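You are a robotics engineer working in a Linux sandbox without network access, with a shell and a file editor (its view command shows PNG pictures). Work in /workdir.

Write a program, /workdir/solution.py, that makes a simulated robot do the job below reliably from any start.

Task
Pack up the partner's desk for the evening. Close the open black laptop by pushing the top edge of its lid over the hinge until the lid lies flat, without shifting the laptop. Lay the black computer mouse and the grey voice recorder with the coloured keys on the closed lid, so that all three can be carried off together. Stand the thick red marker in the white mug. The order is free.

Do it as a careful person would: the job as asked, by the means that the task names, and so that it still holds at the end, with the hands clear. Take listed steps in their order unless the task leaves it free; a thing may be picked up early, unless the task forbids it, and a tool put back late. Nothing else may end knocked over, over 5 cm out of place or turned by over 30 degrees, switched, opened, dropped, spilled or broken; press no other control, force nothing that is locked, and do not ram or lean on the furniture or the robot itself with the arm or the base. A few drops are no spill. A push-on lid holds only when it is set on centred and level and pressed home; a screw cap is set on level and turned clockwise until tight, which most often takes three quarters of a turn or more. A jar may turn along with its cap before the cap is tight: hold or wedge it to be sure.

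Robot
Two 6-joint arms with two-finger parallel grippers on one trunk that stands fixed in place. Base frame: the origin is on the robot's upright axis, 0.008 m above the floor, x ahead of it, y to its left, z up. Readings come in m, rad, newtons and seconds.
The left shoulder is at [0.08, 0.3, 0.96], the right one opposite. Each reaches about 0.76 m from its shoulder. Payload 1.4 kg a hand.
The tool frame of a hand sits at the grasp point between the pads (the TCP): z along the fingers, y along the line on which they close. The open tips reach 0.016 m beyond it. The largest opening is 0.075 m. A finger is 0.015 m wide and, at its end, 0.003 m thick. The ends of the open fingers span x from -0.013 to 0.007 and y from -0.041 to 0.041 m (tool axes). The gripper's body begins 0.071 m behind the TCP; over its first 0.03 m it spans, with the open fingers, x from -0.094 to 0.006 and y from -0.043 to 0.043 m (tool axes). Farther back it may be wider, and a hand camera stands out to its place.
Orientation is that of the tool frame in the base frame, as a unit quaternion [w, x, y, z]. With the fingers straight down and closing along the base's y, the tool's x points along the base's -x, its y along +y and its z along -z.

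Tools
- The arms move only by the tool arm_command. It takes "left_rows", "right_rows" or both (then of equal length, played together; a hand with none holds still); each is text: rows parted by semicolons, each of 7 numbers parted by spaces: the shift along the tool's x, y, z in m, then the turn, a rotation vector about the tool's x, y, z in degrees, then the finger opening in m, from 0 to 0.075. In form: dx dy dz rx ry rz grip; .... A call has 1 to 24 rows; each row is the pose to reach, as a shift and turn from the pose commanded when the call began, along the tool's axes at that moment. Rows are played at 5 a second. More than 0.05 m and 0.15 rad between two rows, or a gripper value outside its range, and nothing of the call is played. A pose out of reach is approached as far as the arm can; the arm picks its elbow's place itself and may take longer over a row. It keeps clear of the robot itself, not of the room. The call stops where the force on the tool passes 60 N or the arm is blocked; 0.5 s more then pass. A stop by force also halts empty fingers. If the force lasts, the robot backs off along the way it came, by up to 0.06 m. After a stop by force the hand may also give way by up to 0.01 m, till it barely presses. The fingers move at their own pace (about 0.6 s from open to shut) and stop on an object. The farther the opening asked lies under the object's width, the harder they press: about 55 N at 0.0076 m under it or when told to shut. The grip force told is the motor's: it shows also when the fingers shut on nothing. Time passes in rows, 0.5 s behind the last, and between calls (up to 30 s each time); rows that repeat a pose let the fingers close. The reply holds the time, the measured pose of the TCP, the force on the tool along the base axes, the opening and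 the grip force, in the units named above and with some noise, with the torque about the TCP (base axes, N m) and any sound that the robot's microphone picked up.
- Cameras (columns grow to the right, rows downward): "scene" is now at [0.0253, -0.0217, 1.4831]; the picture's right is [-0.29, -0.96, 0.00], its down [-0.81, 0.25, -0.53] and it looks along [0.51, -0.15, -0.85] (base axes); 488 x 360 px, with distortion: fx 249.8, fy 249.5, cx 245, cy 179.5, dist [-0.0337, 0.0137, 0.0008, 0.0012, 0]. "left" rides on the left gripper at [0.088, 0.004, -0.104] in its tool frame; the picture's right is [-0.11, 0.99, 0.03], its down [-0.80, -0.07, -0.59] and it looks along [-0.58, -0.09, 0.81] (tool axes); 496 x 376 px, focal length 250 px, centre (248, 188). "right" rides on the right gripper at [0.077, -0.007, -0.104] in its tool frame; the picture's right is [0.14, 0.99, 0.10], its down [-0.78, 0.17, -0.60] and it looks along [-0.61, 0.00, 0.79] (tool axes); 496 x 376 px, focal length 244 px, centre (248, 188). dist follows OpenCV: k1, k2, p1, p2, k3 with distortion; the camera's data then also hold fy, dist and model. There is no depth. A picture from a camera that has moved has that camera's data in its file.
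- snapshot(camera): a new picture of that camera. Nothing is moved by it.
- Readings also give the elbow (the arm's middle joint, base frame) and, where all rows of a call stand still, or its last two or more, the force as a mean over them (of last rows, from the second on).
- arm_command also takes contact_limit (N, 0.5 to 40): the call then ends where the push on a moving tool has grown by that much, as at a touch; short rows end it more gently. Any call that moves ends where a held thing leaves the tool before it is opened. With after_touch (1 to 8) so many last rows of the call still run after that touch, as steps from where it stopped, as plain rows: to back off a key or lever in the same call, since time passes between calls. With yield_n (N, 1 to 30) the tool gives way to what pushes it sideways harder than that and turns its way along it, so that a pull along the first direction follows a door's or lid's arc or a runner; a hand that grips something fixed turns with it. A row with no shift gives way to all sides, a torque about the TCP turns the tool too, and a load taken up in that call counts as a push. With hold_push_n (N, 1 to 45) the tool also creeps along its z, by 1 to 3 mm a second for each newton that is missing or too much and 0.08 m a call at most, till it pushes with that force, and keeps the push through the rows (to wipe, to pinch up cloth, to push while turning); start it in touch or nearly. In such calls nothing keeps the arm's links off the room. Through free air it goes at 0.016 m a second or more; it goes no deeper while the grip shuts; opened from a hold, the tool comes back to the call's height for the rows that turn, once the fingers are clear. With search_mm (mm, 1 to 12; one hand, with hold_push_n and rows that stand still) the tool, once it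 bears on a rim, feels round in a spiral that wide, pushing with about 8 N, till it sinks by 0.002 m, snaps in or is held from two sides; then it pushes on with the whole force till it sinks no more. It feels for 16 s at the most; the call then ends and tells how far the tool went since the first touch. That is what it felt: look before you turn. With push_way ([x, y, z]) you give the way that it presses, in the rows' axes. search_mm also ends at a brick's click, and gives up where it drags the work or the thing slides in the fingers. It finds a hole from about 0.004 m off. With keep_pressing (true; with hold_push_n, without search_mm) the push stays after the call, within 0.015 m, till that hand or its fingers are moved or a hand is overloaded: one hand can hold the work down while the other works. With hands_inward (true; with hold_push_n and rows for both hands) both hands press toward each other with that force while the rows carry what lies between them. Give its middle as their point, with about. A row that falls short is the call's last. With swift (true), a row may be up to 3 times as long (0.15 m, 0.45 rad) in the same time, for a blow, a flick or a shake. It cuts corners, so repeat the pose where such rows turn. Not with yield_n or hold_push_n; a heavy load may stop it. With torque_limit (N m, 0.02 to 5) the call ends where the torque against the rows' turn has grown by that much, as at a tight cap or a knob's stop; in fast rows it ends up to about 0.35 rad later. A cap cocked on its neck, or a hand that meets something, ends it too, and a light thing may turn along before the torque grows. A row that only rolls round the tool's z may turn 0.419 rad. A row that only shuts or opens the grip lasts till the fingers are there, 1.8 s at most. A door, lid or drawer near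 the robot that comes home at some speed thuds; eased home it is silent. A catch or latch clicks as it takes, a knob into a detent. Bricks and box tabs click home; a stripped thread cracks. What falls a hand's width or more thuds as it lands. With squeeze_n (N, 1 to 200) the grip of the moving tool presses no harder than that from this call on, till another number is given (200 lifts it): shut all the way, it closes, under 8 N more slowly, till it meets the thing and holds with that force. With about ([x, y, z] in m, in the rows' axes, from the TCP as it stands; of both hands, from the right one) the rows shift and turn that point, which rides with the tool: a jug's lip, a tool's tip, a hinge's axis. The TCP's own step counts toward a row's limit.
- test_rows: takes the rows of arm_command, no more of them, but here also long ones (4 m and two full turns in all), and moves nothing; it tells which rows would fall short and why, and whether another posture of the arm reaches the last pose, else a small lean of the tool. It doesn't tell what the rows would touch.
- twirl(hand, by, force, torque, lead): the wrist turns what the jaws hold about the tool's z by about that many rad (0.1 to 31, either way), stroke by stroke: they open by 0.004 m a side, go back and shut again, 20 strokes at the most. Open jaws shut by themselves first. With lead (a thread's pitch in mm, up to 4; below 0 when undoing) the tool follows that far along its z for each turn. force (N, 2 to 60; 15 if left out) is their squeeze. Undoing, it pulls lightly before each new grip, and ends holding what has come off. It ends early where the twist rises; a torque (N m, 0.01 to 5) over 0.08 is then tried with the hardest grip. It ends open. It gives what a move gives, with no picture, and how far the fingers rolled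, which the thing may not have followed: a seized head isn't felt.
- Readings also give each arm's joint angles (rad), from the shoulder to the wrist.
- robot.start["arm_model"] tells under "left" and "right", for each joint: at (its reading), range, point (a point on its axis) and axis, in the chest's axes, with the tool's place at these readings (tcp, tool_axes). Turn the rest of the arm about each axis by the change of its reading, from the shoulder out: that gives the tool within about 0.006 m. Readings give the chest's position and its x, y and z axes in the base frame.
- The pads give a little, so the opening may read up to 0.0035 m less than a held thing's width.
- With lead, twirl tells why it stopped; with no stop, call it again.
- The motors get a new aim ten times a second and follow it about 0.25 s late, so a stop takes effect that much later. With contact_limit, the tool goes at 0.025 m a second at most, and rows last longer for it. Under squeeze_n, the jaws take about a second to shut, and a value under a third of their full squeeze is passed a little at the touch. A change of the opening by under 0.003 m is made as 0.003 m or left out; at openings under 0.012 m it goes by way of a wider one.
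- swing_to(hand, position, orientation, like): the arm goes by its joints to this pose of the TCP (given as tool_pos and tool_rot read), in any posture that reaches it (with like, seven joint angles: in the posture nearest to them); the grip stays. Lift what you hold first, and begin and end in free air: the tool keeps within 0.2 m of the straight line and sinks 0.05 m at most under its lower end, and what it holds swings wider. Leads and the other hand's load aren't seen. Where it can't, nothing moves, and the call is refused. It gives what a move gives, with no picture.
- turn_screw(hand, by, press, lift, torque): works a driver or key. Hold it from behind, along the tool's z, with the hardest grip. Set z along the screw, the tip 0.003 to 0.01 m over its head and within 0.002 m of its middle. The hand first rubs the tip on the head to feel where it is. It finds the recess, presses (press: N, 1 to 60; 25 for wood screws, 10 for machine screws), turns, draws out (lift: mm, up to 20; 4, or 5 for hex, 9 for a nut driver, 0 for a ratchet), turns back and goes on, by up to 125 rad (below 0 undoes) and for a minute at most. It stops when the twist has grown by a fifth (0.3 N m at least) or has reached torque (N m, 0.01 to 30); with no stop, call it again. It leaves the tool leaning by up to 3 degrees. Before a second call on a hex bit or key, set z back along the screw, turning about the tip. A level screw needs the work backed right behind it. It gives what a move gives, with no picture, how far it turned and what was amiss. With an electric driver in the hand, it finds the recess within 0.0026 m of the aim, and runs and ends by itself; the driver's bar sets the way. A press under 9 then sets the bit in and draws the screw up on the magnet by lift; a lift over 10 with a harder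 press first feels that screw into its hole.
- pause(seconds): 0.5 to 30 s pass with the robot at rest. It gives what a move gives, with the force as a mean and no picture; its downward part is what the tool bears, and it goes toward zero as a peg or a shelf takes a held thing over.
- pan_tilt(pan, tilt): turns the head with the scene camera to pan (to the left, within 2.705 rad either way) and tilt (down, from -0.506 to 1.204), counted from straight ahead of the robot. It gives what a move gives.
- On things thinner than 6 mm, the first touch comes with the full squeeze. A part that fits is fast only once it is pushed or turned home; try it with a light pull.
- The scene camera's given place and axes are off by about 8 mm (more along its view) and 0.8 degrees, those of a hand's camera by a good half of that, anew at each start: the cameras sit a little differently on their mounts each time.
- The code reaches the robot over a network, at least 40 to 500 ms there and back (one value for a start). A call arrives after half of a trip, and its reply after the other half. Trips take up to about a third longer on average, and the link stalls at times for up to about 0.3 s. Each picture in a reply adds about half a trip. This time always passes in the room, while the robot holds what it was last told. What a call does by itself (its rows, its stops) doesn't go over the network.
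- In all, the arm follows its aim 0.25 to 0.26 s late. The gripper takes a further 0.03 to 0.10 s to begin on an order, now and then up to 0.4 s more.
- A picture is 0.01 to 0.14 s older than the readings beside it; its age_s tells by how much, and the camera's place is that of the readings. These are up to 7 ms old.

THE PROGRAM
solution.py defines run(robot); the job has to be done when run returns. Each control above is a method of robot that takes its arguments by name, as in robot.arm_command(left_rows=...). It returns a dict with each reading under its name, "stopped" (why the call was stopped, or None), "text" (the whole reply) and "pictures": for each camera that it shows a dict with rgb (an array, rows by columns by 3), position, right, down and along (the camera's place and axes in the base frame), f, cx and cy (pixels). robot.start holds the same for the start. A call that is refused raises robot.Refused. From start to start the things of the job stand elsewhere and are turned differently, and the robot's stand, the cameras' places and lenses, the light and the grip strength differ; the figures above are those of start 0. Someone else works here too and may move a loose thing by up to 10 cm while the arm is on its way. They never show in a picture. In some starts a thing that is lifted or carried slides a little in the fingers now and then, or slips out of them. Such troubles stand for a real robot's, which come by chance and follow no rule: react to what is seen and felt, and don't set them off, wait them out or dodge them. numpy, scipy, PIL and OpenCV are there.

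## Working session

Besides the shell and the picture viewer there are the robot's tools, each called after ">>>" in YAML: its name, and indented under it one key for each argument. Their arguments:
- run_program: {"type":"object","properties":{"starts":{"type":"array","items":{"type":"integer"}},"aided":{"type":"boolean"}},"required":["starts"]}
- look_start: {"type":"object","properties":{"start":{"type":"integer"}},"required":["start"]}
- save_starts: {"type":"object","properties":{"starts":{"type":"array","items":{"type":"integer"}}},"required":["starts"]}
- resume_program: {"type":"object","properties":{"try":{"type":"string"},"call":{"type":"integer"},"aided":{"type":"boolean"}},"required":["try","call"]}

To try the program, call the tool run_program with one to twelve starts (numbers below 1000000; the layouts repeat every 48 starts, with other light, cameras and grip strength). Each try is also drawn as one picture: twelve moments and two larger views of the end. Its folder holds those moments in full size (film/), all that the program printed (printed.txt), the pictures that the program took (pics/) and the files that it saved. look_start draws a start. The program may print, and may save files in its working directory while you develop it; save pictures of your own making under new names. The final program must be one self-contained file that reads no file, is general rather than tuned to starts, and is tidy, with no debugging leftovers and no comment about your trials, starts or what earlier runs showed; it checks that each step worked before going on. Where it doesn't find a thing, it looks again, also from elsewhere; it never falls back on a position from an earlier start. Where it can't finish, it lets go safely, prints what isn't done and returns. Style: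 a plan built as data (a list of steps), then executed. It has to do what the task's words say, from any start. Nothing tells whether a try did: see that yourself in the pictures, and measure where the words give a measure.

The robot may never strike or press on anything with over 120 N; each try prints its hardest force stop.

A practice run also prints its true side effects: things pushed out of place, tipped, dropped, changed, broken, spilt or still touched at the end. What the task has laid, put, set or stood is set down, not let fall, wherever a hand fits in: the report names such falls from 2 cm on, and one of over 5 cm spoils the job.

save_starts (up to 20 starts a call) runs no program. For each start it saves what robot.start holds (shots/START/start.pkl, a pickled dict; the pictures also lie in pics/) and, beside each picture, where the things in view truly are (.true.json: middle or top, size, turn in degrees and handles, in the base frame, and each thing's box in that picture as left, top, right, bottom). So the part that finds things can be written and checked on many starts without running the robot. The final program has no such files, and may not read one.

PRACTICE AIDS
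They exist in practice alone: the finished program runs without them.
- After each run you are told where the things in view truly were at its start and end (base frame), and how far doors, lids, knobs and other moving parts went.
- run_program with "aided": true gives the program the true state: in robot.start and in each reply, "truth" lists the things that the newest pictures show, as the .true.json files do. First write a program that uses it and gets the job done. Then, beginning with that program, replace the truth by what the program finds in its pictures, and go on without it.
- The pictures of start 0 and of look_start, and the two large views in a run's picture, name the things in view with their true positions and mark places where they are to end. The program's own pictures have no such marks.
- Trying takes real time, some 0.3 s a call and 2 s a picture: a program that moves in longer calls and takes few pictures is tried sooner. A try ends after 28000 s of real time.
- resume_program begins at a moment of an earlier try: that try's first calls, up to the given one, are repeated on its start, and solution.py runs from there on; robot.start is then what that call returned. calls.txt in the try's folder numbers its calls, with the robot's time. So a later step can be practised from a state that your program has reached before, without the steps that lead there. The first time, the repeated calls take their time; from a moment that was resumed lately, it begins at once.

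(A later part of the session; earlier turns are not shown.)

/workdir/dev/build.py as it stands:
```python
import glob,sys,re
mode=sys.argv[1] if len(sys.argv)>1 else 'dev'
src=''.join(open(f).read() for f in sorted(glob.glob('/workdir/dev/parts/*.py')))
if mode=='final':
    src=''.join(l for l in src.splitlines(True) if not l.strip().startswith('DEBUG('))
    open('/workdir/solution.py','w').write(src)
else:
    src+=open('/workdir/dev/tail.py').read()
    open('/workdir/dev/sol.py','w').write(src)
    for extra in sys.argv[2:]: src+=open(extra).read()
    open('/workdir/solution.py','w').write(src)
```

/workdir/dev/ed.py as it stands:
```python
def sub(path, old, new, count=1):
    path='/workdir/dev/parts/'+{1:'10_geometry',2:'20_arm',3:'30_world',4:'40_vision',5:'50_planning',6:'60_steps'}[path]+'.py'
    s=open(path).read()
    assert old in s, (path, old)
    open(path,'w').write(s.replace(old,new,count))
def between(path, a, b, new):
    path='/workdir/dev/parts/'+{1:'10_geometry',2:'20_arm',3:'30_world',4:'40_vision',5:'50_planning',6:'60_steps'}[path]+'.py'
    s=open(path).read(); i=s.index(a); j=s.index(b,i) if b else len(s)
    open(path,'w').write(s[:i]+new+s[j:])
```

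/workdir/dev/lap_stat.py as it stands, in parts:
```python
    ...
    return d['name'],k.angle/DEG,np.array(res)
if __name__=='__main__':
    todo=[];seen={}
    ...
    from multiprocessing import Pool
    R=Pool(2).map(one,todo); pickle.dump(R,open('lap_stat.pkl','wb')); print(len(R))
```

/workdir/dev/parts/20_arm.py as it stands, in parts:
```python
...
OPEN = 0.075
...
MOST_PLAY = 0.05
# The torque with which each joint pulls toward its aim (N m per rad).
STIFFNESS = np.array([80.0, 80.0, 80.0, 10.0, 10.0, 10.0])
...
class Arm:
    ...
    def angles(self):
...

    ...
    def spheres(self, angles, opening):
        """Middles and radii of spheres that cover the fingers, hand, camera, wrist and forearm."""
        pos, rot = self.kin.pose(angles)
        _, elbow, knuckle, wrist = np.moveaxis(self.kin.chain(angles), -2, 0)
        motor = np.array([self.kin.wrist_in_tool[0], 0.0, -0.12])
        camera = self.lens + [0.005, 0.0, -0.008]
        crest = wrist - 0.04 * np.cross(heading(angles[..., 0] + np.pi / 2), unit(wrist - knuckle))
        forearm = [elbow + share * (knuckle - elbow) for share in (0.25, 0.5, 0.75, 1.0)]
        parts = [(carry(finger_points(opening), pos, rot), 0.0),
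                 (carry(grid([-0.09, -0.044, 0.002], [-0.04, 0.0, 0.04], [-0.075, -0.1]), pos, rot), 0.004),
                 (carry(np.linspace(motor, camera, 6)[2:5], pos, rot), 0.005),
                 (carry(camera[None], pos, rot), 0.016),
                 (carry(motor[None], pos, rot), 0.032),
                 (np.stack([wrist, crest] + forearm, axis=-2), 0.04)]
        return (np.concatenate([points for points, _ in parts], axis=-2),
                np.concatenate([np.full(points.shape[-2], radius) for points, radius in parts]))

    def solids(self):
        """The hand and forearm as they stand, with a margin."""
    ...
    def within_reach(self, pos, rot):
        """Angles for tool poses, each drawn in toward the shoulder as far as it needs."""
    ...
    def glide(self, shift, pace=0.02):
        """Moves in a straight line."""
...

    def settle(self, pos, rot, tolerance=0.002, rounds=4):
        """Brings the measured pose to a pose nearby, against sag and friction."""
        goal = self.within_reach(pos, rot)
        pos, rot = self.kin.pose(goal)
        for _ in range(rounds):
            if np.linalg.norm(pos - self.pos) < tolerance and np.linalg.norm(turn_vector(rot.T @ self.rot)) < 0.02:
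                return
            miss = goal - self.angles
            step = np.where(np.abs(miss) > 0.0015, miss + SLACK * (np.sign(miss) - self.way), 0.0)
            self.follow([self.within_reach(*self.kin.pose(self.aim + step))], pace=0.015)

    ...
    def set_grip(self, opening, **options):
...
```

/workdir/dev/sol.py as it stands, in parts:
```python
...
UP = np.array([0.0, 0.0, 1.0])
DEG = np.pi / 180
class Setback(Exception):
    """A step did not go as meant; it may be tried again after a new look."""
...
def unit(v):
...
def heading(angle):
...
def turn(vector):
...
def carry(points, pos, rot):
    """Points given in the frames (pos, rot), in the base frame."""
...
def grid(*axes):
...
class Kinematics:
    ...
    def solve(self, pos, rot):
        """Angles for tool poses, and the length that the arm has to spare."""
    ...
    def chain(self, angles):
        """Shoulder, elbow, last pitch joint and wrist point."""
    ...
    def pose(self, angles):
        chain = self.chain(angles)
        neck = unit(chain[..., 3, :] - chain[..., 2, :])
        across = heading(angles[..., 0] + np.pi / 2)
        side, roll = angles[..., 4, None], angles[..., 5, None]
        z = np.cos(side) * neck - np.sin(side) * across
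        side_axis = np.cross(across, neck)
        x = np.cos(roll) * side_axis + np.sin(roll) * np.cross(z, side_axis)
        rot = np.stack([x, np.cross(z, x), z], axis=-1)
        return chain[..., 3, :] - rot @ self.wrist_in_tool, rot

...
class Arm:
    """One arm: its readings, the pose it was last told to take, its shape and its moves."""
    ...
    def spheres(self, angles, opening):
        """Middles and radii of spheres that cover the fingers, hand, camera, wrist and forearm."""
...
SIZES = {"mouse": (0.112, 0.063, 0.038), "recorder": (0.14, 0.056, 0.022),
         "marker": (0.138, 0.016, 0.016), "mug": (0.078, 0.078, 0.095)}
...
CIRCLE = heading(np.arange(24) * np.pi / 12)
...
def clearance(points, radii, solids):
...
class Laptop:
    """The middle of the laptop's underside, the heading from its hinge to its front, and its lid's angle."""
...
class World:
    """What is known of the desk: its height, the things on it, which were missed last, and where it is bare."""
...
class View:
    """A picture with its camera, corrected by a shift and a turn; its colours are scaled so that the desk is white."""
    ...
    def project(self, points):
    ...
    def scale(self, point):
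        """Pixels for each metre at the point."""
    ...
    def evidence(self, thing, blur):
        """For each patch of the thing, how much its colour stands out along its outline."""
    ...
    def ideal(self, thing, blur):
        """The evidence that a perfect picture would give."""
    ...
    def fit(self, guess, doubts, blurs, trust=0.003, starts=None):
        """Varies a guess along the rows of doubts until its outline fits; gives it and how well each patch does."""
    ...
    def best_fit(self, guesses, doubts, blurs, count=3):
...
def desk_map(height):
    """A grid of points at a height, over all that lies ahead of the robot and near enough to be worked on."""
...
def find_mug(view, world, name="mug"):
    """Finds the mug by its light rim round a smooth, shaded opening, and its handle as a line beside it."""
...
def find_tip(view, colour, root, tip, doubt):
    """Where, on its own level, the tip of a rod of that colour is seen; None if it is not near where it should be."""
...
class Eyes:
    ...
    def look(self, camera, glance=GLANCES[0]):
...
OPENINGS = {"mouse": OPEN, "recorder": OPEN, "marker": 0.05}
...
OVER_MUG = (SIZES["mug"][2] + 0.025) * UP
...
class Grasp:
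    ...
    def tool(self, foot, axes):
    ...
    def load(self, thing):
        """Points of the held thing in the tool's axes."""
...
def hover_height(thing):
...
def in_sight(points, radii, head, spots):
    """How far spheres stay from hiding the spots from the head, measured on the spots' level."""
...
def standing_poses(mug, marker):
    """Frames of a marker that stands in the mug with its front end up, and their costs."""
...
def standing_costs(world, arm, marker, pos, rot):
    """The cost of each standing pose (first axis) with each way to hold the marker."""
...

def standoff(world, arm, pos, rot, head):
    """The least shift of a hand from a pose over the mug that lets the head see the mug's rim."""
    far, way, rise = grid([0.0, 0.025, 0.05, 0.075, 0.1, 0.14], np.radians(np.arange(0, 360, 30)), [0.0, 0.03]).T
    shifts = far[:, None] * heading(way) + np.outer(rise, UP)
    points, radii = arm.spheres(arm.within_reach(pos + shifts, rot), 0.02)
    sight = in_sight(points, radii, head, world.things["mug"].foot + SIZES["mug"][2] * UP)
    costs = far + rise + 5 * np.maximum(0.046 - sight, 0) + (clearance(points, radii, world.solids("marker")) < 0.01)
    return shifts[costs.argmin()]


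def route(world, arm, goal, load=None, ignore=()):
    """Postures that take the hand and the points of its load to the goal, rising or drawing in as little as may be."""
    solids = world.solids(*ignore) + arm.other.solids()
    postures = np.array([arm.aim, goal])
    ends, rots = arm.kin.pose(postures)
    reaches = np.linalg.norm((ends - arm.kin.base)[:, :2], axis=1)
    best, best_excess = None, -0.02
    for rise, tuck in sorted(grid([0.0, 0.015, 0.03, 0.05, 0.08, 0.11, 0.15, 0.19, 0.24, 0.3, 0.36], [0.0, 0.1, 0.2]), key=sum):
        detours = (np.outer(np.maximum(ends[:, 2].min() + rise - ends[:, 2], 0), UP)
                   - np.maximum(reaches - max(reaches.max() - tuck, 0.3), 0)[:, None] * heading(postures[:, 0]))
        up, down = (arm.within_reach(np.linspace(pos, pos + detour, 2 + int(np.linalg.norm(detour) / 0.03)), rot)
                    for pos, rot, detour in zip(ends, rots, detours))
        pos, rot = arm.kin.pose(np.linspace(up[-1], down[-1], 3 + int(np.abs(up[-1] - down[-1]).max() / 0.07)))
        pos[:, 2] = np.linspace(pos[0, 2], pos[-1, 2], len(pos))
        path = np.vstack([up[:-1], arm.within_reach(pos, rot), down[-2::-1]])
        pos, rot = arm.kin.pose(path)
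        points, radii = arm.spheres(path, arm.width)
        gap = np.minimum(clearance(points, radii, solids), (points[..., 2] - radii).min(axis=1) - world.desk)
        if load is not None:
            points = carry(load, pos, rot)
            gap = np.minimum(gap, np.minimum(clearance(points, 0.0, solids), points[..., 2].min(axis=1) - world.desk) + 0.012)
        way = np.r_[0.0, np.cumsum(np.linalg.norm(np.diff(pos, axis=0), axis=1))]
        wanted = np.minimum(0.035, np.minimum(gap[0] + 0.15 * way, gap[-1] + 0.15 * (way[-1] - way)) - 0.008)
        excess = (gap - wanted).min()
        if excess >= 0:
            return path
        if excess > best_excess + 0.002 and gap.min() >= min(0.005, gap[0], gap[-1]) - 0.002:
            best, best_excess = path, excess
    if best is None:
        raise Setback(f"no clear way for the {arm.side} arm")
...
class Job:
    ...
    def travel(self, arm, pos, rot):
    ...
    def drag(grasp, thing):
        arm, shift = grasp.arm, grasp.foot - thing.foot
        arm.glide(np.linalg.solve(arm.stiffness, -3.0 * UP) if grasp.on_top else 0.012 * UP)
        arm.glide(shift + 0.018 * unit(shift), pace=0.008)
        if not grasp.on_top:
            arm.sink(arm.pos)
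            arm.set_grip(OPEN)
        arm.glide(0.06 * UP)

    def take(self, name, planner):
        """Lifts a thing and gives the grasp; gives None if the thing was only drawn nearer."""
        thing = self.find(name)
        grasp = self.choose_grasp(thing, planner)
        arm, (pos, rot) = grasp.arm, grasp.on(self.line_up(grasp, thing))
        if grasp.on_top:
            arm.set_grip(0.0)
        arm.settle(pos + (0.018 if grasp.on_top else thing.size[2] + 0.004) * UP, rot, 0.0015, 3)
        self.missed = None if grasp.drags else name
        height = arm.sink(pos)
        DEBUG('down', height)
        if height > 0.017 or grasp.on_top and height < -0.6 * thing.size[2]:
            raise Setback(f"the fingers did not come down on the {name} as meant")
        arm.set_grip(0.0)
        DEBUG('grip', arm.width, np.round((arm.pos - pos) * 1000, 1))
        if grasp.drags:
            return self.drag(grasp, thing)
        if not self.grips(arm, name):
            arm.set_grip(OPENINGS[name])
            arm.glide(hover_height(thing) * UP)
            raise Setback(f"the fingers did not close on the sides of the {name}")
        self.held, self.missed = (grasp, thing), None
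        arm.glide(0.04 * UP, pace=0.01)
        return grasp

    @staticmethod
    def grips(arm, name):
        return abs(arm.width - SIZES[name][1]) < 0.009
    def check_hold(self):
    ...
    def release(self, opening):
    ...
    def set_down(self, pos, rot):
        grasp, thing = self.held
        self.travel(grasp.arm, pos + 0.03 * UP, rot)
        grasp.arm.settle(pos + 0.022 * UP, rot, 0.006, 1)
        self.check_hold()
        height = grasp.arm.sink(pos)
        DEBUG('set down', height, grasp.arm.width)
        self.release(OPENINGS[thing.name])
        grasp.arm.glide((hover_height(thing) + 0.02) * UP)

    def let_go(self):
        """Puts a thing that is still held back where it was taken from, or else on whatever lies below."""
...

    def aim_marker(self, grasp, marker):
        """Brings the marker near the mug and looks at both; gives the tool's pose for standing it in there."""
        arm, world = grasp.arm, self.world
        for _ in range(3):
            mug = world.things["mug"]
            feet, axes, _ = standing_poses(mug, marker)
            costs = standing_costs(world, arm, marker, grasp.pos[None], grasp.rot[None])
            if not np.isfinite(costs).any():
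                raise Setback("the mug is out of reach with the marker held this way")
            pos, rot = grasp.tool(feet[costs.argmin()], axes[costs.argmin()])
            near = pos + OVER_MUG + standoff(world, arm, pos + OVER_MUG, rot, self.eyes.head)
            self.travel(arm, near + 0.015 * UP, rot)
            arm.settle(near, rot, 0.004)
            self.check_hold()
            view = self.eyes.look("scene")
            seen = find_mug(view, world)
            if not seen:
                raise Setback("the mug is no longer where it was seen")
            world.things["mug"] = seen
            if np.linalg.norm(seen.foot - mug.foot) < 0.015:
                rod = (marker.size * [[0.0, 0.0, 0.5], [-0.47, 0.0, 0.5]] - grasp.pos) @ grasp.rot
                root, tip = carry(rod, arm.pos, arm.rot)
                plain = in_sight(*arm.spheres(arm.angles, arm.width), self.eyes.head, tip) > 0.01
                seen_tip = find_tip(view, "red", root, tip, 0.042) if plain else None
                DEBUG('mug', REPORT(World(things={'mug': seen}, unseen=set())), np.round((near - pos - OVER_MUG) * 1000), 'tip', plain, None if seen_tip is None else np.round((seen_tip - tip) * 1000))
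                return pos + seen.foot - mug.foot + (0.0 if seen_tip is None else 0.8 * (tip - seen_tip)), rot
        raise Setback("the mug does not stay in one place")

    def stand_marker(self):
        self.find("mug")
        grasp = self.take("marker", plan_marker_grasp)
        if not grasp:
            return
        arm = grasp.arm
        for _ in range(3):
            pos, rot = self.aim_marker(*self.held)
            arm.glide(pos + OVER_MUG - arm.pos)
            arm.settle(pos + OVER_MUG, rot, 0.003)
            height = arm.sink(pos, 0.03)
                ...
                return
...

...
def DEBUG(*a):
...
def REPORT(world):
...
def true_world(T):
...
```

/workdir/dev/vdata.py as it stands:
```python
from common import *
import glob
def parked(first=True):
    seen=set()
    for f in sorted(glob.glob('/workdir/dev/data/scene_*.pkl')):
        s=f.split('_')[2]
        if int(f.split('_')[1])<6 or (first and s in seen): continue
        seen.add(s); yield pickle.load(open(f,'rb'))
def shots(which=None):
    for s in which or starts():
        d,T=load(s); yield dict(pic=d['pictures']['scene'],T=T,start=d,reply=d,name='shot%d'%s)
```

```bash
cd /workdir/dev && python3 - <<'EOF'
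from ed import *
between(4, 'def find_laptop(', "    points = desk_map(desk)\n    dark", '''def refit_laptop(view, desk, known):
    """Fits the laptop where it was; as unlike lid angles can give a like outline, the angle last felt is favoured."""
    def likeness(laptop):
        match = view.evidence(laptop, 12)[0] / np.sqrt(view.ideal(laptop, 12)[0])
        return match * (1 - 0.15 * abs(laptop.angle - known.angle))

    fits = [view.best_fit([Laptop(np.r_[known.foot[:2], desk], known.yaw, angle)], [0.01, 0.01, 0.0, 0.04, 0.1], [12, 4])
            for angle in np.radians([0, 6, *range(15, 121, 15)])]
    return max(fits, key=lambda fit: likeness(fit[0]))


def find_laptop(view, desk, known):
    """Fits the laptop's outline where it was last seen, or else wherever the picture is dark; None if it fits nowhere."""
    old, old_quality = refit_laptop(view, desk, known) if known else (None, 0.0)
    DEBUG('   cand laptop known', old_quality, old and old.angle / DEG)
    if old_quality > 0.45:
        return old
''')
EOF
python3 build.py dev; cat > lap_stat2.py <<'EOF'
from lap_stat import *
def two(name):
    d=pickle.load(open('data/scene_%s.pkl'%name,'rb')); w=true_world(d['T']); v=View(d['pic'],np.zeros(6),w.desk,2); k=w.laptop
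    return name,k.angle/DEG,[find_laptop(v,w.desk,replace(k,angle=np.clip(k.angle+e*DEG,0,1.85))).angle/DEG for e in (-2,-30,45)]
if __name__=='__main__':
    from multiprocessing import Pool
    R=Pool(2).map(two,[r[0] for r in pickle.load(open('lap_stat.pkl','rb'))])
    for k in range(3):
        E=sorted([(abs(r[2][k]-r[1]),r[0][4:],r[1],r[2][k]) for r in R])[::-1]
        print(k,' '.join('%s %.0f>%.0f;'%e[1:] for e in E[:9]).replace('start',''), '| shut max', max(r[2][k] for r in R if r[1]<0.5))
EOF
time python3 lap_stat2.py; R=../runs/037_start21; grep -v -e 'cand [mr][oea]' -e 'red in' -e sink -e '  lid' -e 'laptop k' $R/debug.txt | sed -n '/STEP stand/,$p' | cut -c1-150 | head -64
```

```text
0 34_006 105>98; 21_006 105>101; 5_006 102>98; 22_119 19>15; 22_006 105>102; 1_006 101>98; 16_006 105>102; 1_087 38>35; 26_006 103>100; | shut max 1.3000071615113866
1 34_006 105>98; 34_094 37>32; 22_119 19>14; 21_006 105>100; 5_006 102>98; 22_006 105>101; 1_006 101>98; 16_006 105>102; 1_087 38>35; | shut max 1.3000071615113866
2 7_166 -0>73; 7_198 -0>73; 34_282 -0>59; 21_432 -0>52; 21_395 -0>51; 21_355 -0>51; 5_272 -0>51; 5_235 -0>51; 26_300 -0>50; | shut max 73.49640102106925
  # STEP stand the marker in the mug
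  # marker cost 1.9761 pick 0.1904
  # grasp left tilt -22 lean 0 None
  #    snap 162 left
  # inspect marker [0.37] [ 1.7  0.9 -1.3] -2.5 mar(-7,-4,-3|-3)
  #    snap 164 left
  # inspect marker [0.34] [0.7 1.4 0. ] -3.2 mar(-8,-4,-1|-4)
  #    snap 166 left
  # inspect marker [0.36] [ 4.9  4.9 -2.6] 0.5 mar(-4,0,-4|0)
  # down -0.0037
  # grip 0.0146 [ 3.2  6.8 -4.4]
  #    snap 181 scene
  #    cand mug [0.54 0.5 ]
Setback: the mug is no longer where it was seen
  # set down -0.0073 0.0145
  #    snap 196 scene
  #    cand mug [0.99 0.63]
  # survey L(1,1,-1|-0 a0.8/30.2) rec(0,-1,-1|-2) mug(-5,-3,-1|-1) mar(-11,-7,3|0) mou(-4,-5,-1|-2)
  # STEP stand the marker in the mug
  # marker cost 1.9157 pick 0.1904
  # grasp left tilt -22 lean 0 None
  #    snap 201 left
  # inspect marker [0.42] [-1.   5.2 -0.8] 0.2 mar(-12,-1,2|0)
  #    snap 204 left
  # inspect marker [0.4] [0.5 7.5 1.2] 0.6 mar(-11,1,4|1)
  #    snap 206 left
  # inspect marker [0.4] [-1.1  7.4 -1. ] 0.2 mar(-12,1,2|0)
  # down -0.0056
  # grip 0.0165 [ 2.7  6.3 -6.2]
  #    snap 221 scene
  #    cand mug [0.54 0.49]
Setback: the mug is no longer where it was seen
  # set down -0.0071 0.0165
  #    snap 236 scene
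  #    cand mug [0.99 0.62]
  # survey L(1,1,-1|-0 a0.2/30.2) rec(0,0,-1|3) mug(-5,-3,-1|-1) mar(-11,-7,3|0) mou(-3,-4,-1|-1)
  # STEP stand the marker in the mug
  # marker cost 1.9157 pick 0.1904
  # grasp left tilt -22 lean 0 None
  #    snap 239 left
  # inspect marker [0.43] [-0.3  5.8 -1.4] -0.5 mar(-11,-1,1|-0)
  #    snap 242 left
  # inspect marker [0.41] [1.2 7.9 0.7] 0.4 mar(-10,1,3|1)
  #    snap 244 left
  # inspect marker [0.41] [1.3 6.3 1.9] 0.1 mar(-10,0,4|0)
  # down -0.0085
  # grip 0.0173 [ 2.7  6.4 -9.2]
  #    snap 260 scene
  #    cand mug [0.57 0.53]
Setback: the mug is no longer where it was seen
  # set down -0.007 0.0165
  #    snap 274 scene
  #    cand mug [1.   0.64]
  # survey L(1,1,-1|-0 a0.2/30.2) rec(0,-1,-1|-1) mug(-5,-3,-1|-1) mar(-10,-6,3|-0) mou(-4,-5,-1|-2)
  # STEP stand the marker in the mug
  # marker cost 1.9157 pick 0.1904
  # grasp left tilt -22 lean 0 None
  #    snap 277 left
  # inspect marker [0.42] [ 0.   5.7 -0.8] -0.1 mar(-10,-1,2|-0)
  #    snap 280 left
  # inspect marker [0.41] [-0.9  6.2 -0.1] 0.6 mar(-11,0,2|0)
  #    snap 282 left
  # inspect marker [0.4] [0.2 6.1 0. ] 0.5 mar(-10,0,3|0)
  # down -0.0062
real	3m29.001s
user	6m31.711s
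sys	0m1.309s
```

```bash
cd /workdir/dev && R=../runs/037_start21; grep -v -e 'cand [mr][oea]' -e 'red in' -e '  lid' -e 'laptop k' $R/debug.txt | sed -n '/snap 282/,$p' | cut -c1-190 | sed -n '8,40p'; python3 - <<'EOF'
import pickle,numpy as np,cv2
log=pickle.load(open('/workdir/runs/037_start21/log.pkl','rb'))
ims=[]
idx=[i for i,(n,kw,r) in enumerate(log) if n=='snapshot' and kw['camera']=='scene' and 270<i<330]
print(idx)
for i in [181,196,idx[1]]:
    im=log[i][2]['pictures']['scene']['rgb'][110:270,40:220]; ims.append(cv2.resize(im,None,fx=2.4,fy=2.4,interpolation=cv2.INTER_CUBIC))
cv2.imwrite('/tmp/a.png',np.hstack(ims)[...,::-1])
EOF
python3 trk.py 037_start21 marker 0.01 | tail -14
```

```text
  #    sink [ 0.4  0.2 -6.1] 5
  #    sink [ 0.3  0.5 -6.2] 10
  # down -0.0062
  # call 293 ['stopped in row 3 (left hand): the force on the tool passed its limit at 60 N (the readings are from after the stop); the commanded pose is now the measured one']
Setback: stopped in row 3 (left hand): the force on the tool passed its limit at 60 N (the readings are from after the stop); the commanded pose is now the measured one
  #    snap 295 scene
  #    cand mug [1.   0.63]
  #    snap 297 scene
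  #    cand mug [0.99 0.59]
  #    snap 299 scene
  #    cand mug [1.   0.74]
  # survey L(1,1,-1|-0 a0.2/30.2) rec(-1,0,-1|4) mug(-5,-3,-1|-1) mar(229,-106,-195|-36) mou(-4,-4,-1|-2) unseen {'marker'}
  # STEP stand the marker in the mug
  #    snap 301 left
  #    cand mug [0.53 0.44]
  # search marker None [[22.0, -7.0, 0.0], [37.0, -5.0, 0.0]]
  #    snap 305 right
  #    cand mug [0.96 0.66]
  # search marker None [[-15.0, 3.0, 0.0], [-16.0, -12.0, 0.0], [-9.0, -1.0, 0.0]]
Setback: the marker is not to be seen
  #    snap 309 scene
  #    cand mug [1.   0.62]
  #    snap 311 scene
  #    cand mug [0.99 0.54]
  #    snap 313 scene
  #    cand mug [1.   0.73]
  # survey L(-1,1,-1|0 a30.7/30.2) rec(1,1,-1|7) mug(-4,-4,-1|-1) mar(224,-104,-197|-35) mou(-3,-3,-1|-1) unseen {'marker'}
  # STEP shut the laptop
  # plan right 0.1994 None
  # miss -0.0017
  #    snap 355 scene
  #    cand mug [0.99 0.69]
  #    snap 357 scene
[274, 295, 297, 299, 309, 311, 313]
256 [486 384 768] -176 l [430 377 775]
257 [502 354 889] 147 l [478 362 940]
258 [613 268 939] 172 l [ 601  268 1005]
259 [610 268 918] 179 l [602 267 984]
261 [497 354 865] 147 l [472 366 916]
262 [494 375 791] -176 l [438 371 797]
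263 [493 376 781] -176 l [437 371 787]
264 [493 376 769] -176 l [437 372 775]
267 [493 376 756] -176 l [437 371 761]
293 [504 389 754] -173 l [445 380 758]
294 [258 476 961] -139 l [216 433 976]
300 [350 401 976] -157 l [299 377 989]
302 [263 474 964] -140 l [220 432 979]
360 [ 41 454   4] -55 l [220 432 979]
```

View /tmp/a.png

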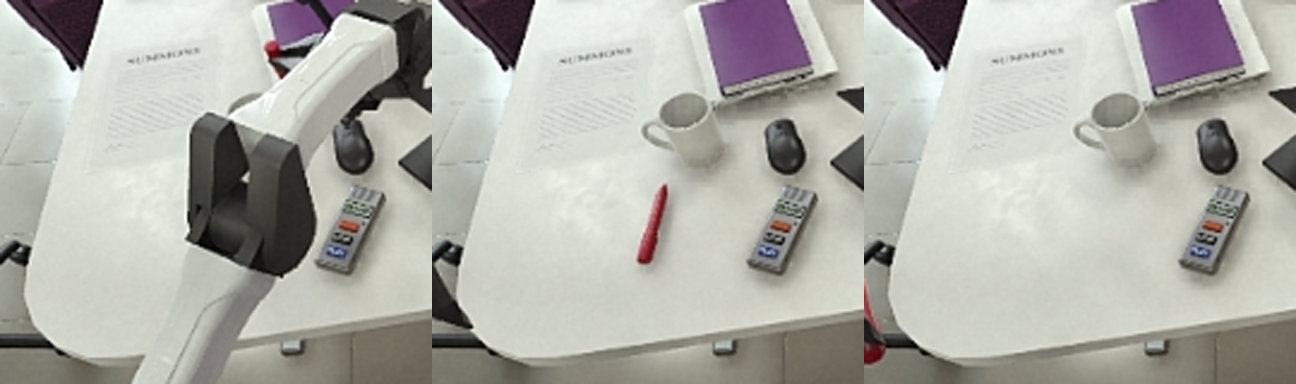

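```bash
cd /workdir/dev && python3 - <<'EOF'
import pickle,numpy as np
log=pickle.load(open('/workdir/runs/037_start21/log.pkl','rb'))
for i in [254,255,291,292,293]:
    n,kw,r=log[i]
    print(i,kw.get('left_rows','').split(';')[-1][:70],r.get('time'),r.get('left_tool_pos'),r.get('left_force'),r.get('left_moment'),r.get('left_width'),r.get('left_joint angles'))
import glob
# force readings after every closing call
F=[]
for f in sorted(glob.glob('/workdir/runs/0[23]*/log.pkl')):
    if int(f.split('/')[-2][:3])<26: continue
    log=pickle.load(open(f,'rb')); last=log[0][2]
    for i,(n,kw,r) in enumerate(log):
        if n=='arm_command':
            s='left' if 'left_rows' in kw else 'right'
            if last[s+'_width']-r[s+'_width']>0.005 and r[s+'_width']>0.005: F.append((round(np.linalg.norm(r[s+'_force'])),round(r[s+'_width']*1000),round(1000*np.linalg.norm(np.subtract(r[s+'_tool_pos'],last[s+'_tool_pos'])))))
            last=r
print(len(F),sorted(F)[::-1][:12], sorted(F,key=lambda x:-x[2])[:8])
EOF
```

```text
254 0.00198 -0.00001 0.00459 0.00000 -0.00000 0.00000 0.05000 355.7 [0.4397, 0.3779, 0.758] [-3.9, 0.3, 11.6] [0.28, -0.12, 0.06] 0.0495 [-0.209, 0.567, 0.0, 2.082, 0.079, 1.515, -0.147]
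255  0.00000 0.00000 0.00000 0.00000 0.00000 0.00000 0.00000 357.1 [0.441, 0.3843, 0.7573] [-1.4, 0.9, 9.1] [0.07, -0.09, -0.04] 0.0173 [-0.218, 0.569, 0.0, 2.086, 0.059, 1.527, -0.155]
291 0.00205 -0.00020 0.00457 -0.00000 -0.00000 0.00000 0.05000 410.4 [0.4404, 0.3716, 0.7585] [-1.5, -0.5, 6.9] [0.16, -0.07, 0.06] 0.0495 [-0.192, 0.574, 0.0, 2.053, 0.124, 1.532, -0.094]
292 0.00187 0.00003 0.00464 0.00000 -0.00000 -0.00000 0.05000 411.2 [0.4403, 0.3719, 0.7584] [-3.0, -1.1, 10.0] [0.16, -0.1, 0.08] 0.0495 [-0.192, 0.576, 0.0, 2.054, 0.124, 1.532, -0.094]
293  0.00000 0.00000 0.00000 0.00000 0.00000 0.00000 0.00000 412.6 [0.4454, 0.3802, 0.7578] [-3.6, -0.3, 1.3] [0.03, -0.04, -0.07] 0.0165 [-0.201, 0.583, 0.0, 2.053, 0.091, 1.555, -0.105]
142 [(18, 15, 3), (17, 17, 11), (16, 14, 2), (15, 56, 2), (15, 55, 7), (15, 16, 12), (14, 58, 5), (12, 58, 3), (11, 63, 2), (11, 56, 5), (11, 56, 2), (11, 56, 2)] [(9, 15, 15), (9, 15, 14), (9, 15, 14), (9, 16, 13), (15, 16, 12), (10, 15, 11), (17, 17, 11), (5, 15, 10)]
```

```bash
cd /workdir/dev && cat > ov2.py <<'EOF'
from vdata import *
import sol,sys
from sol import *
class Rb: pass
ims=[]
for name in sys.argv[1:]:
    d=pickle.load(open('data/scene_%s.pkl'%name,'rb')); w=true_world(d['T']); v=View(d['pic'],np.zeros(6),w.desk,2)
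    r=Rb(); r.start=d['start']; arm=Arm(r,'left'); arm.reply=d['reply']
    im=cv2.resize(d['pic']['rgb'],None,fx=2,fy=2,interpolation=cv2.INTER_CUBIC)
    P,Rr=arm.spheres(arm.angles,arm.width)
    for p,q in zip(P,Rr):
        if q>0.01: cv2.circle(im,tuple(np.int32(v.project(p)).tolist()),int(q*v.scale(p)),(0,255,0),1)
    ch=arm.kin.chain(arm.angles); cv2.polylines(im,[np.int32(v.project(ch))],False,(255,255,0),1)
    m=w.things['mug']; cv2.polylines(im,[np.int32(v.project(m.foot+m.size*UP+CIRCLE*0.039))],True,(255,0,0),1)
    ims.append(im[180:560,60:480])
cv2.imwrite('/tmp/a.png',np.hstack(ims)[...,::-1])
EOF
for r in 037_start11 029_start33; do grep -B2 'mug is no longer' ../runs/$r/debug.txt | head -3; done; grep -h -B1 '# mug mug' ../runs/0{26,27,28,29,37}_*/debug.txt | grep cand | sed 's/.*\[//; s/ .*//' | sort -n | head -12 | tr '\n' ' '; N=$(grep -B2 'mug is no longer' ../runs/037_start11/debug.txt | grep -o 'snap [0-9]*' | cut -c6-); M=$(grep -B2 'mug is no longer' ../runs/029_start33/debug.txt | grep -o 'snap [0-9]*' | cut -c6-); python3 ov2.py 037_start21_181 037_start11_$N 029_start33_$M
```

```text
  #    snap 240 scene
  #    cand mug [0.53 0.44]
Setback: the mug is no longer where it was seen
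  #    snap 324 scene
  #    cand mug [0.59 0.57]
Setback: the mug is no longer where it was seen
0.63 0.72 0.78 0.83 0.86 0.86 0.89 0.9 0.92 0.93 0.93 0.94 
```

View /tmp/a.png

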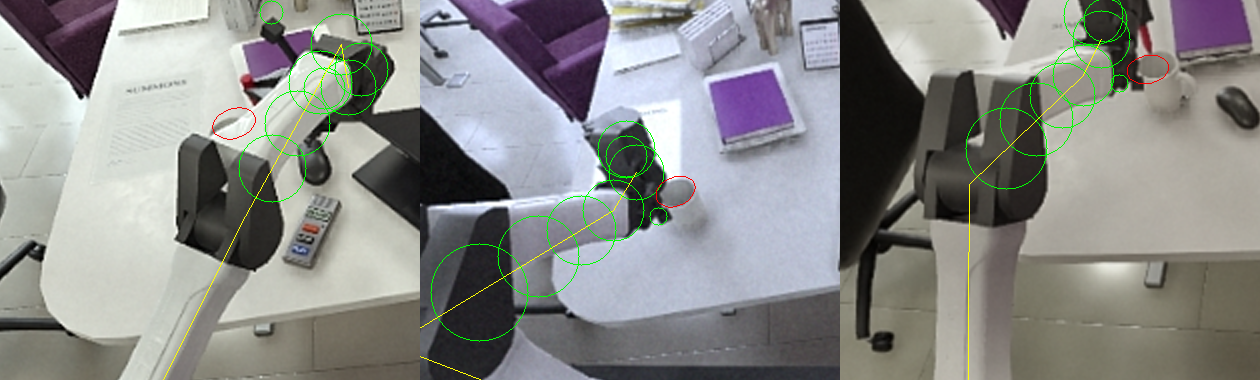

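```bash
cd /workdir/dev && python3 - <<'EOF'
from ed import *
sub(2, '''        crest = wrist - 0.04 * np.cross(heading(angles[..., 0] + np.pi / 2), unit(wrist - knuckle))
        forearm = [elbow + share * (knuckle - elbow) for share in (0.25, 0.5, 0.75, 1.0)]
''', '''        across = heading(angles[..., 0] + np.pi / 2)
        crest = wrist - 0.04 * np.cross(across, unit(wrist - knuckle))
        crook = elbow - 0.06 * np.cross(across, unit(knuckle - elbow))
        forearm = [crook + share * (knuckle - crook) for share in (0.25, 0.5, 0.75, 1.0)]
''')
between(5, 'def standoff(', 'def route(', '''def standoff(world, arm, pos, rot, head, radius):
    """The least shift of a hand from a pose over the mug that lets the head see that far round the mug's middle."""
    far, way, rise = grid(np.linspace(0.0, 0.25, 11), np.radians(np.arange(0, 360, 30)), [0.0, 0.03]).T
    shifts = far[:, None] * heading(way) + np.outer(rise, UP)
    points, radii = arm.spheres(arm.within_reach(pos + shifts, rot), 0.02)
    sight = in_sight(points, radii, head, world.things["mug"].foot + SIZES["mug"][2] * UP)
    costs = far + rise + 5 * np.maximum(radius - sight, 0) + (clearance(points, radii, world.solids("marker")) < 0.01)
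    return shifts[costs.argmin()]


''')
between(6, '    def aim_marker(', '    def stand_marker', '''    def aim_marker(self, grasp, marker):
        """Brings the marker near the mug and looks at both; gives the tool's pose for standing it in there."""
        arm, world, radius = grasp.arm, self.world, 0.058
        for _ in range(4):
            mug = world.things["mug"]
            feet, axes, _ = standing_poses(mug, marker)
            costs = standing_costs(world, arm, marker, grasp.pos[None], grasp.rot[None])
            if not np.isfinite(costs).any():
                raise Setback("the mug is out of reach with the marker held this way")
            pos, rot = grasp.tool(feet[costs.argmin()], axes[costs.argmin()])
            near = pos + OVER_MUG + standoff(world, arm, pos + OVER_MUG, rot, self.eyes.head, radius)
            self.travel(arm, near + 0.015 * UP, rot)
            arm.settle(near, rot, 0.004)
            self.check_hold()
            view = self.eyes.look("scene")
            seen = find_mug(view, world)
            if not seen:
                radius += 0.04
                continue
            world.things["mug"] = seen
            if np.linalg.norm(seen.foot - mug.foot) < 0.015:
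                rod = (marker.size * [[0.0, 0.0, 0.5], [-0.47, 0.0, 0.5]] - grasp.pos) @ grasp.rot
                root, tip = carry(rod, arm.pos, arm.rot)
                plain = in_sight(*arm.spheres(arm.angles, arm.width), self.eyes.head, tip) > 0.01
                seen_tip = find_tip(view, "red", root, tip, 0.042) if plain else None
                DEBUG('mug', REPORT(World(things={'mug': seen}, unseen=set())), np.round((near - pos - OVER_MUG) * 1000), 'tip', plain, None if seen_tip is None else np.round((seen_tip - tip) * 1000))
                return pos + seen.foot - mug.foot + (0.0 if seen_tip is None else 0.8 * (tip - seen_tip)), rot
        raise Setback("the mug is no longer where it was seen")

''')
sub(6, '''        arm.set_grip(0.0)
        DEBUG('grip', arm.width, np.round((arm.pos - pos) * 1000, 1))
        if grasp.drags:
            return self.drag(grasp, thing)
        if not self.grips(arm, name):
            arm.set_grip(OPENINGS[name])
            arm.glide(hover_height(thing) * UP)
            raise Setback(f"the fingers did not close on the sides of the {name}")
        self.held, self.missed = (grasp, thing), None
''', '''        if grasp.drags:
            return self.drag(grasp, thing)
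        arm.glide(0.008 * UP)
        self.held = grasp, thing
        arm.set_grip(0.0)
        DEBUG('grip', arm.width, np.round((arm.pos - pos) * 1000, 1))
        if not self.grips(arm, name):
            self.release(OPENINGS[name])
            arm.glide(hover_height(thing) * UP)
            raise Setback(f"the fingers did not close on the sides of the {name}")
        self.missed = None
''')
sub(6, '''        arm.glide(np.linalg.solve(arm.stiffness, -3.0 * UP) if grasp.on_top else 0.012 * UP)
''', '''        arm.glide(np.linalg.solve(arm.stiffness, -3.0 * UP) if grasp.on_top else 0.012 * UP)
        arm.set_grip(0.0)
''')
EOF
python3 build.py dev; python3 ov2.py 037_start21_181 037_start11_240 029_start33_324; R=../runs/037_start17; grep -v -e snap -e cand -e 'red in' -e sink -e '  lid' -e inspect $R/debug.txt | sed -n '/mou(-64/,$p' | cut -c1-135 | head -48
```

```text
  # survey L(-1,0,-1|-1 a32.1/34.3) rec(50,65,-1|-34) mug(-2,-1,-1|118) mar(-5,-2,3|0) mou(-64,-145,6|36) unseen {'mouse'}
  # STEP stand the marker in the mug
  # marker cost 4.1139 pick 3.6018
  # grasp left tilt -30 lean 0 None
  # down 0.0146
  # grip 0.0 [13.   0.  11.7]
Setback: the fingers did not close on the sides of the marker
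  # survey L(-1,-1,-1|-1 a31.6/34.3) rec(39,78,-1|-6) mug(-3,-2,-1|118) mar(-6,-3,-1|-1) mou(-64,-145,6|36) unseen {'mouse'}
  # STEP stand the marker in the mug
  # drag cost 2.8862 4.2224 pitch 45 shift [-43.  25.] twist -10 False
  # grasp left tilt -45 lean 7 [0.4862 0.4075 0.7484]
  # down -0.0051
  # grip 0.0167 [ 5.3 -0.8 -5.3]
  # survey L(0,0,-1|-0 a32.5/34.3) rec(7,100,-1|16) mug(-3,-3,-1|118) mar(-7,0,-1|-1) mou(-64,-145,6|36) unseen {'mouse'}
  # STEP stand the marker in the mug
  # marker cost 0.8506 pick 0.3385
  # grasp left tilt -30 lean 0 None
  # down -0.0004
  # grip 0.0164 [ 4.4 -0.2 -0.4]
  # mug mug(-2,2,-1|-2) [0. 0. 0.] tip True [ 1. -2.  0.]
  # in mug 0.0015 0.0164
  # survey L(-1,-1,-1|-1 a31.6/34.3) rec(-6,2,-1|-5) mug(0,1,-1|128) mar(-1,-7,-8|84) mou(-64,-145,6|36) unseen {'mouse'}
  # STEP shut the laptop
  # plan left 0.2172 None
  # miss 0.0092
  # survey L(0,-1,-1|-1 a0.0/-0.0) rec(3,-3,-1|-2) mug(0,0,-1|-2) mar(0,-8,-8|-20) mou(-64,-145,6|36) unseen {'mouse'}
  # STEP lay the voice recorder on the lid
  # drag cost -1.2458 1.5674 pitch 80 shift [-41. 155.] twist 27 True
  # grasp left tilt -4 lean 9 [0.4749 0.4438 0.7484]
  # down -0.0023
  # grip 0.0 [ 2.3 -0.7 -2.3]
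  # survey L(-1,-2,-1|-1 a0.0/-0.0) rec(4,-3,-1|6) mug(-1,1,-1|-2) mar(-1,-7,-8|-20) mou(-64,-145,6|36) unseen {'mouse'}
  # STEP lay the voice recorder on the lid
  # transfer cost 0.6017 pick 0.0 best pick 0.0
  # grasp left tilt 0 lean 0 [0.4633 0.1016 0.7724]
  # down -0.0063
  # grip 0.0558 [-1.2  0.3 -6.6]
  # set down -0.0018 0.0558
  # survey L(-2,-2,-1|-0 a0.0/-0.0) rec(0,-2,-1|2) mug(-1,2,-1|-2) mar(-1,-6,-8|-20) mou(-64,-145,6|36) unseen {'mouse'}
  # STEP lay the mouse on the lid
  # search mouse None [[-1.0, 1.0, 0.0], [0.0, 0.0, 0.0]]
  # search mouse mou(12,15,6|-9) [[-5.0, -15.0, 0.0], [-11.0, -21.0, 0.0], [0.0, 0.0, 0.0]]
  # drag cost 6.7365 8.9533 pitch 57 shift [-100.    0.] twist -66 True
  # grasp left tilt -24 lean -24 [0.5693 0.2018 0.7484]
  # down 0.0039
  # grip 0.0 [2.5 0.  4.1]
  # survey L(-1,-2,-1|-0 a0.0/-0.0) rec(-1,0,-1|1) mug(1,2,-1|8) mar(-2,-5,-8|-12) mou(20,-1,-1|-1)
  # STEP lay the mouse on the lid
```

View /tmp/a.png

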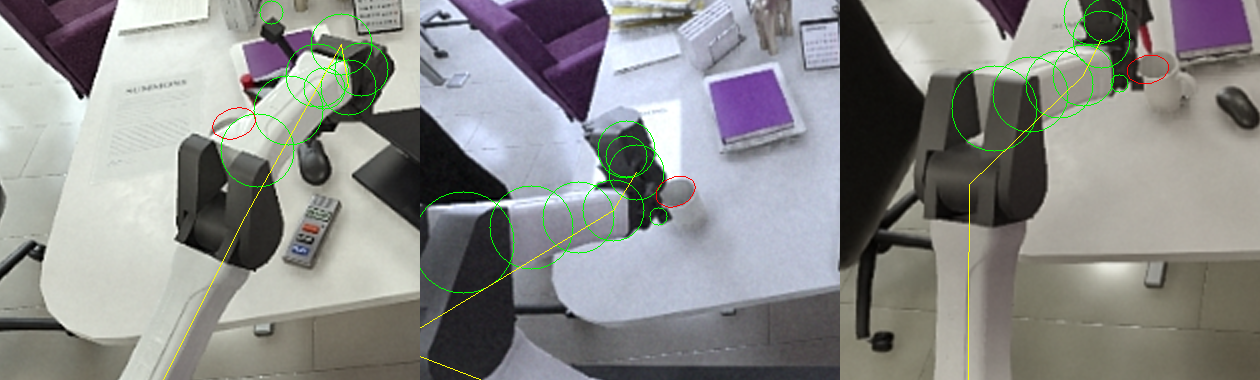

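```bash
cd /workdir/dev && R=../runs/037_start17; grep -v -e cand -e 'red in' -e sink -e '  lid' -e 'snap.*left' $R/debug.txt | tail -26 | cut -c1-135; python3 trk.py 037_start17 mouse 0.008 | tail -6; python3 - <<'EOF'
import pickle,numpy as np,cv2
log=pickle.load(open('/workdir/runs/037_start17/log.pkl','rb'))
idx=[i for i,(n,kw,r) in enumerate(log) if n=='snapshot' and kw['camera']=='scene' and i>400]
print(idx)
cv2.imwrite('/tmp/a.png',np.hstack([cv2.resize(log[i][2]['pictures']['scene']['rgb'][120:270,130:310],None,fx=1.8,fy=1.8,interpolation=cv2.INTER_CUBIC) for i in idx[-4:]])[...,::-1])
EOF
```

```text
  #    snap 455 scene
  # survey L(-1,-2,-1|-0 a0.0/-0.0) rec(1,0,-1|1) mug(2,0,-1|7) mar(-2,-6,-8|-28) mou(-2,-6,-1|4)
  # STEP lay the mouse on the lid
  # drag cost 8.4448 10.0813 pitch 57 shift [ 8. 29.] twist -64 True
  # grasp left tilt -27 lean -20 [0.6875 0.2445 0.7484]
  # inspect mouse [0.56] [4.7 6.3 6.3] -3.2 mou(2,0,6|1)
  # inspect mouse [0.53] [4.1 3.1 6.8] -3.9 mou(2,-3,6|1)
  # inspect mouse [0.48] [3.9 6.7 7.7] -3.1 mou(2,0,7|1)
  # down -0.0048
  # grip 0.0 [ 5.9 -0.2 -4.7]
  #    snap 482 scene
  # survey L(-1,-3,-1|-0 a0.0/-0.0) rec(-1,-1,-1|0) mug(0,0,-1|7) mar(-4,-6,-8|-28) mou(16,-19,-1|38)
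  # STEP lay the mouse on the lid
  # transfer cost 4.7686 pick 4.7686 best pick 4.7686
  # grasp left tilt 45 lean 0 [0.622  0.0243 0.7724]
  # inspect mouse [0.17] [-11.2  20.7  -3. ] 0.2 mou(5,1,-4|38)
  # inspect mouse [0.16] [-7.2 21.8 -5.4] 2.2 mou(9,3,-6|40)
  # inspect mouse [0.19] [-18.9  27.5  -0.9] -1.6 mou(-3,7,-1|35)
  # down 0.0005
  # grip 0.0632 [7.6 0.3 0.7]
  # set down 0.0033 0.0632
  #    snap 519 scene
  #    snap 521 scene
  #    snap 523 scene
  # survey L(0,0,-1|-1 a0.2/-0.0) rec(-1,4,-1|-5) mug(1,-3,-1|-68) mar(-3,-10,-8|-86) mou(1,-5,11|3)
Not done: lay the mouse on the lid
499 [692 274 768] 75 l [699 271 788]
505 [677 276 769] 98 l [678 273 770]
506 [613  36 800] 36 l [611  32 802]
507 [621  30 806] 35 l [619  26 809]
511 [626  28 799] 34 l [624  24 800]
515 [640  34 774] 38 l [624  24 795]
[401, 429, 455, 482, 519, 521, 523]
```

View /tmp/a.png

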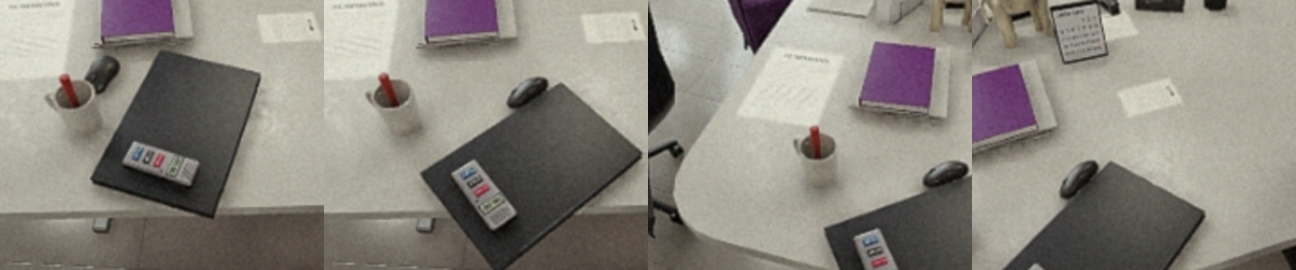

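```bash
cd /workdir/dev && cat > aims.py <<'EOF'
from common import *
import glob,sol
from sol import *
class Rb: pass
def track(run):
    log=pickle.load(open('/workdir/runs/%s/log.pkl'%run,'rb')); r=Rb(); r.start=log[0][2]
    arms={s:Arm(r,s) for s in('left','right')}; aim={s:(a.pos,a.rot) for s,a in arms.items()}
    for i,(n,kw,rep) in enumerate(log):
        if n=='swing_to':
            aim[kw['hand']]=(np.array(kw['position']),Rotation.from_quat(np.roll(kw['orientation'],-1)).as_matrix())
        if n=='arm_command':
            s='left' if 'left_rows' in kw else 'right'; a=arms[s]; before=a.pos; a.reply=rep
            row=np.array(kw[s+'_rows'].split(';')[-1].split(),float); p,R=aim[s]
            aim[s]=(p+R@row[:3],R@turn(row[3:6]*DEG))
            if rep['stopped']:
                for k,b in arms.items(): b.reply=rep; aim[k]=(b.pos,b.rot)
            yield i,a,aim[s],aim[s][0]-p,a.pos-before,rep
if __name__=='__main__':
    L=[];T=[]
    for f in sorted(glob.glob('/workdir/runs/0[23]*/log.pkl')):
        run=f.split('/')[-2]
        if int(run[:3]) not in (26,27,28,29,37): continue
        lift=False
        for i,a,aim,da,dm,rep in track(run):
            r=np.linalg.norm((a.pos-a.kin.base)[:2])
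            if lift: T.append((round(1000*(aim[0][2]-a.pos[2])),round(r*100),run[9:],i))
            lift=abs(da[2]-0.04)<0.001 and 0.01<a.width<0.068 and rep[a.side+'_grasp_force']>10
            if lift: L.append((round(1000*dm[2]),round(1000*(aim[0][2]-a.pos[2])),round(r*100),run[9:],i))
            if run=='037_start17' and 496<i<508: print(i,(aim[0]*1000).round(),(a.pos*1000).round(),rep['left_force'])
    print('rise,droop,r',len(L),sorted(L)[:10],np.median([l[:2] for l in L],axis=0)); print('droop after carry',sorted(T)[::-1][:8],np.median([t[0] for t in T]))
EOF
python3 aims.py
```

```text
497 [694. 276. 793.] [695. 272. 803.] [5.2, -1.3, 0.6]
498 [694. 276. 781.] [696. 271. 794.] [-6.7, 0.0, 2.8]
499 [689. 276. 769.] [699. 271. 788.] [0.0, -0.6, 3.0]
500 [689. 276. 757.] [696. 272. 771.] [-1.1, 0.0, 1.5]
501 [684. 275. 752.] [694. 272. 768.] [6.3, -0.9, 2.8]
502 [679. 274. 747.] [694. 272. 767.] [6.6, -1.3, 1.9]
503 [679. 274. 742.] [694. 271. 767.] [2.5, -0.4, 5.6]
504 [679. 274. 742.] [694. 271. 767.] [3.0, -0.8, 3.2]
505 [679. 274. 782.] [678. 273. 770.] [6.3, 0.5, -3.8]
506 [619.  27. 821.] [611.  32. 802.] [-3.1, 1.1, -2.4]
507 [628.  21. 834.] [619.  26. 809.] [10.0, -4.8, -3.5]
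rise,droop,r 114 [(3, 12, 62, '17', 505), (3, 13, 61, '29', 188), (3, 14, 61, '28', 212), (3, 16, 53, '35', 205), (3, 16, 58, '8', 237), (3, 16, 59, '4', 269), (3, 17, 59, '5', 367), (3, 17, 60, '18', 201), (3, 18, 57, '20', 227), (4, 15, 52, '19', 214)] [12. 13.]
droop after carry [(23, 52, '5', 410), (21, 62, '33', 167), (19, 61, '17', 506), (19, 60, '15', 250), (16, 55, '18', 165), (15, 57, '8', 238), (15, 57, '13', 172), (14, 61, '5', 258)] 5.0
```

```bash
cd /workdir/dev && python3 - <<'EOF'
from ed import *
sub(2, '''# The torque with which each joint''', '''# How far a rising tool hangs below its aim (m).
DROOP = 0.016
# The torque with which each joint''')
sub(2, '''    def settle(self''', '''    def rise(self, height):
        """Goes straight up by so much from where the tool is, however far beyond it the aim lay."""
        self.glide((self.pos - self.kin.pose(self.aim)[0] + height + DROOP) * UP)

    def settle(self''')
sub(5, '''        points, radii = arm.spheres(path, arm.width)
        gap = np.minimum(clearance(points, radii, solids), (points[..., 2] - radii).min(axis=1) - world.desk)
        if load is not None:
            points = carry(load, pos, rot)
            gap = np.minimum(gap, np.minimum(clearance(points, 0.0, solids), points[..., 2].min(axis=1) - world.desk) + 0.012)
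''', '''        points, radii = arm.spheres(path, arm.width)
        points = np.concatenate([points, carry(load, pos, rot)], axis=1) - DROOP * UP
        radii = np.r_[radii, np.full(len(load), -0.008)]
        gap = np.minimum(clearance(points, radii, solids), (points[..., 2] - radii).min(axis=1) - world.desk)
''')
sub(5, 'def route(world, arm, goal, load=None, ignore=()):', 'def route(world, arm, goal, load=np.empty((0, 3)), ignore=()):')
sub(6, '''            arm.set_grip(OPEN)
        arm.glide(0.06 * UP)
''', '''            arm.set_grip(OPEN)
        arm.rise(hover_height(thing))
''')
sub(6, '''            arm.glide(hover_height(thing) * UP)
''', '''            arm.rise(hover_height(thing))
''')
sub(6, '''        arm.glide(0.04 * UP, pace=0.01)
''', '''        arm.rise(0.03)
''')
sub(6, '''        grasp.arm.glide((hover_height(thing) + 0.02) * UP)
''', '''        grasp.arm.rise(hover_height(thing))
''')
sub(6, '''        self.travel(grasp.arm, pos + 0.03 * UP, rot)
        grasp.arm.settle(pos + 0.022 * UP, rot, 0.006, 1)
''', '''        self.travel(grasp.arm, pos + (0.028 + DROOP) * UP, rot)
        grasp.arm.settle(pos + 0.022 * UP, rot, 0.006, 1)
''')
sub(6, '''            self.release(OPENINGS[thing.name])

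    def lay_on_lid''', '''            self.release(OPENINGS[thing.name])
            grasp.arm.rise(hover_height(thing))

    def lay_on_lid''')
EOF
python3 build.py dev; python3 feas.py 2>&1 | cut -c1-150 | awk 'NR%3==0' ; grep -h 'slip\|left the\|leaves' ../runs/0{26,27,28,29,37}_*/debug.txt | grep call | cut -c1-200 | head
```

```text
    try: g=(plan_marker_grasp if n=='marker' else plan_transfer)(w,arms,w.things[n]) or plan_drag(w,arms,w.things[n])
  # call 162 ['stopped in row 6 (right hand): the held thing left the tool; the commanded pose is now the measured one']
  # call 168 ['stopped in row 7 (right hand): the held thing left the tool; the commanded pose is now the measured one']
```

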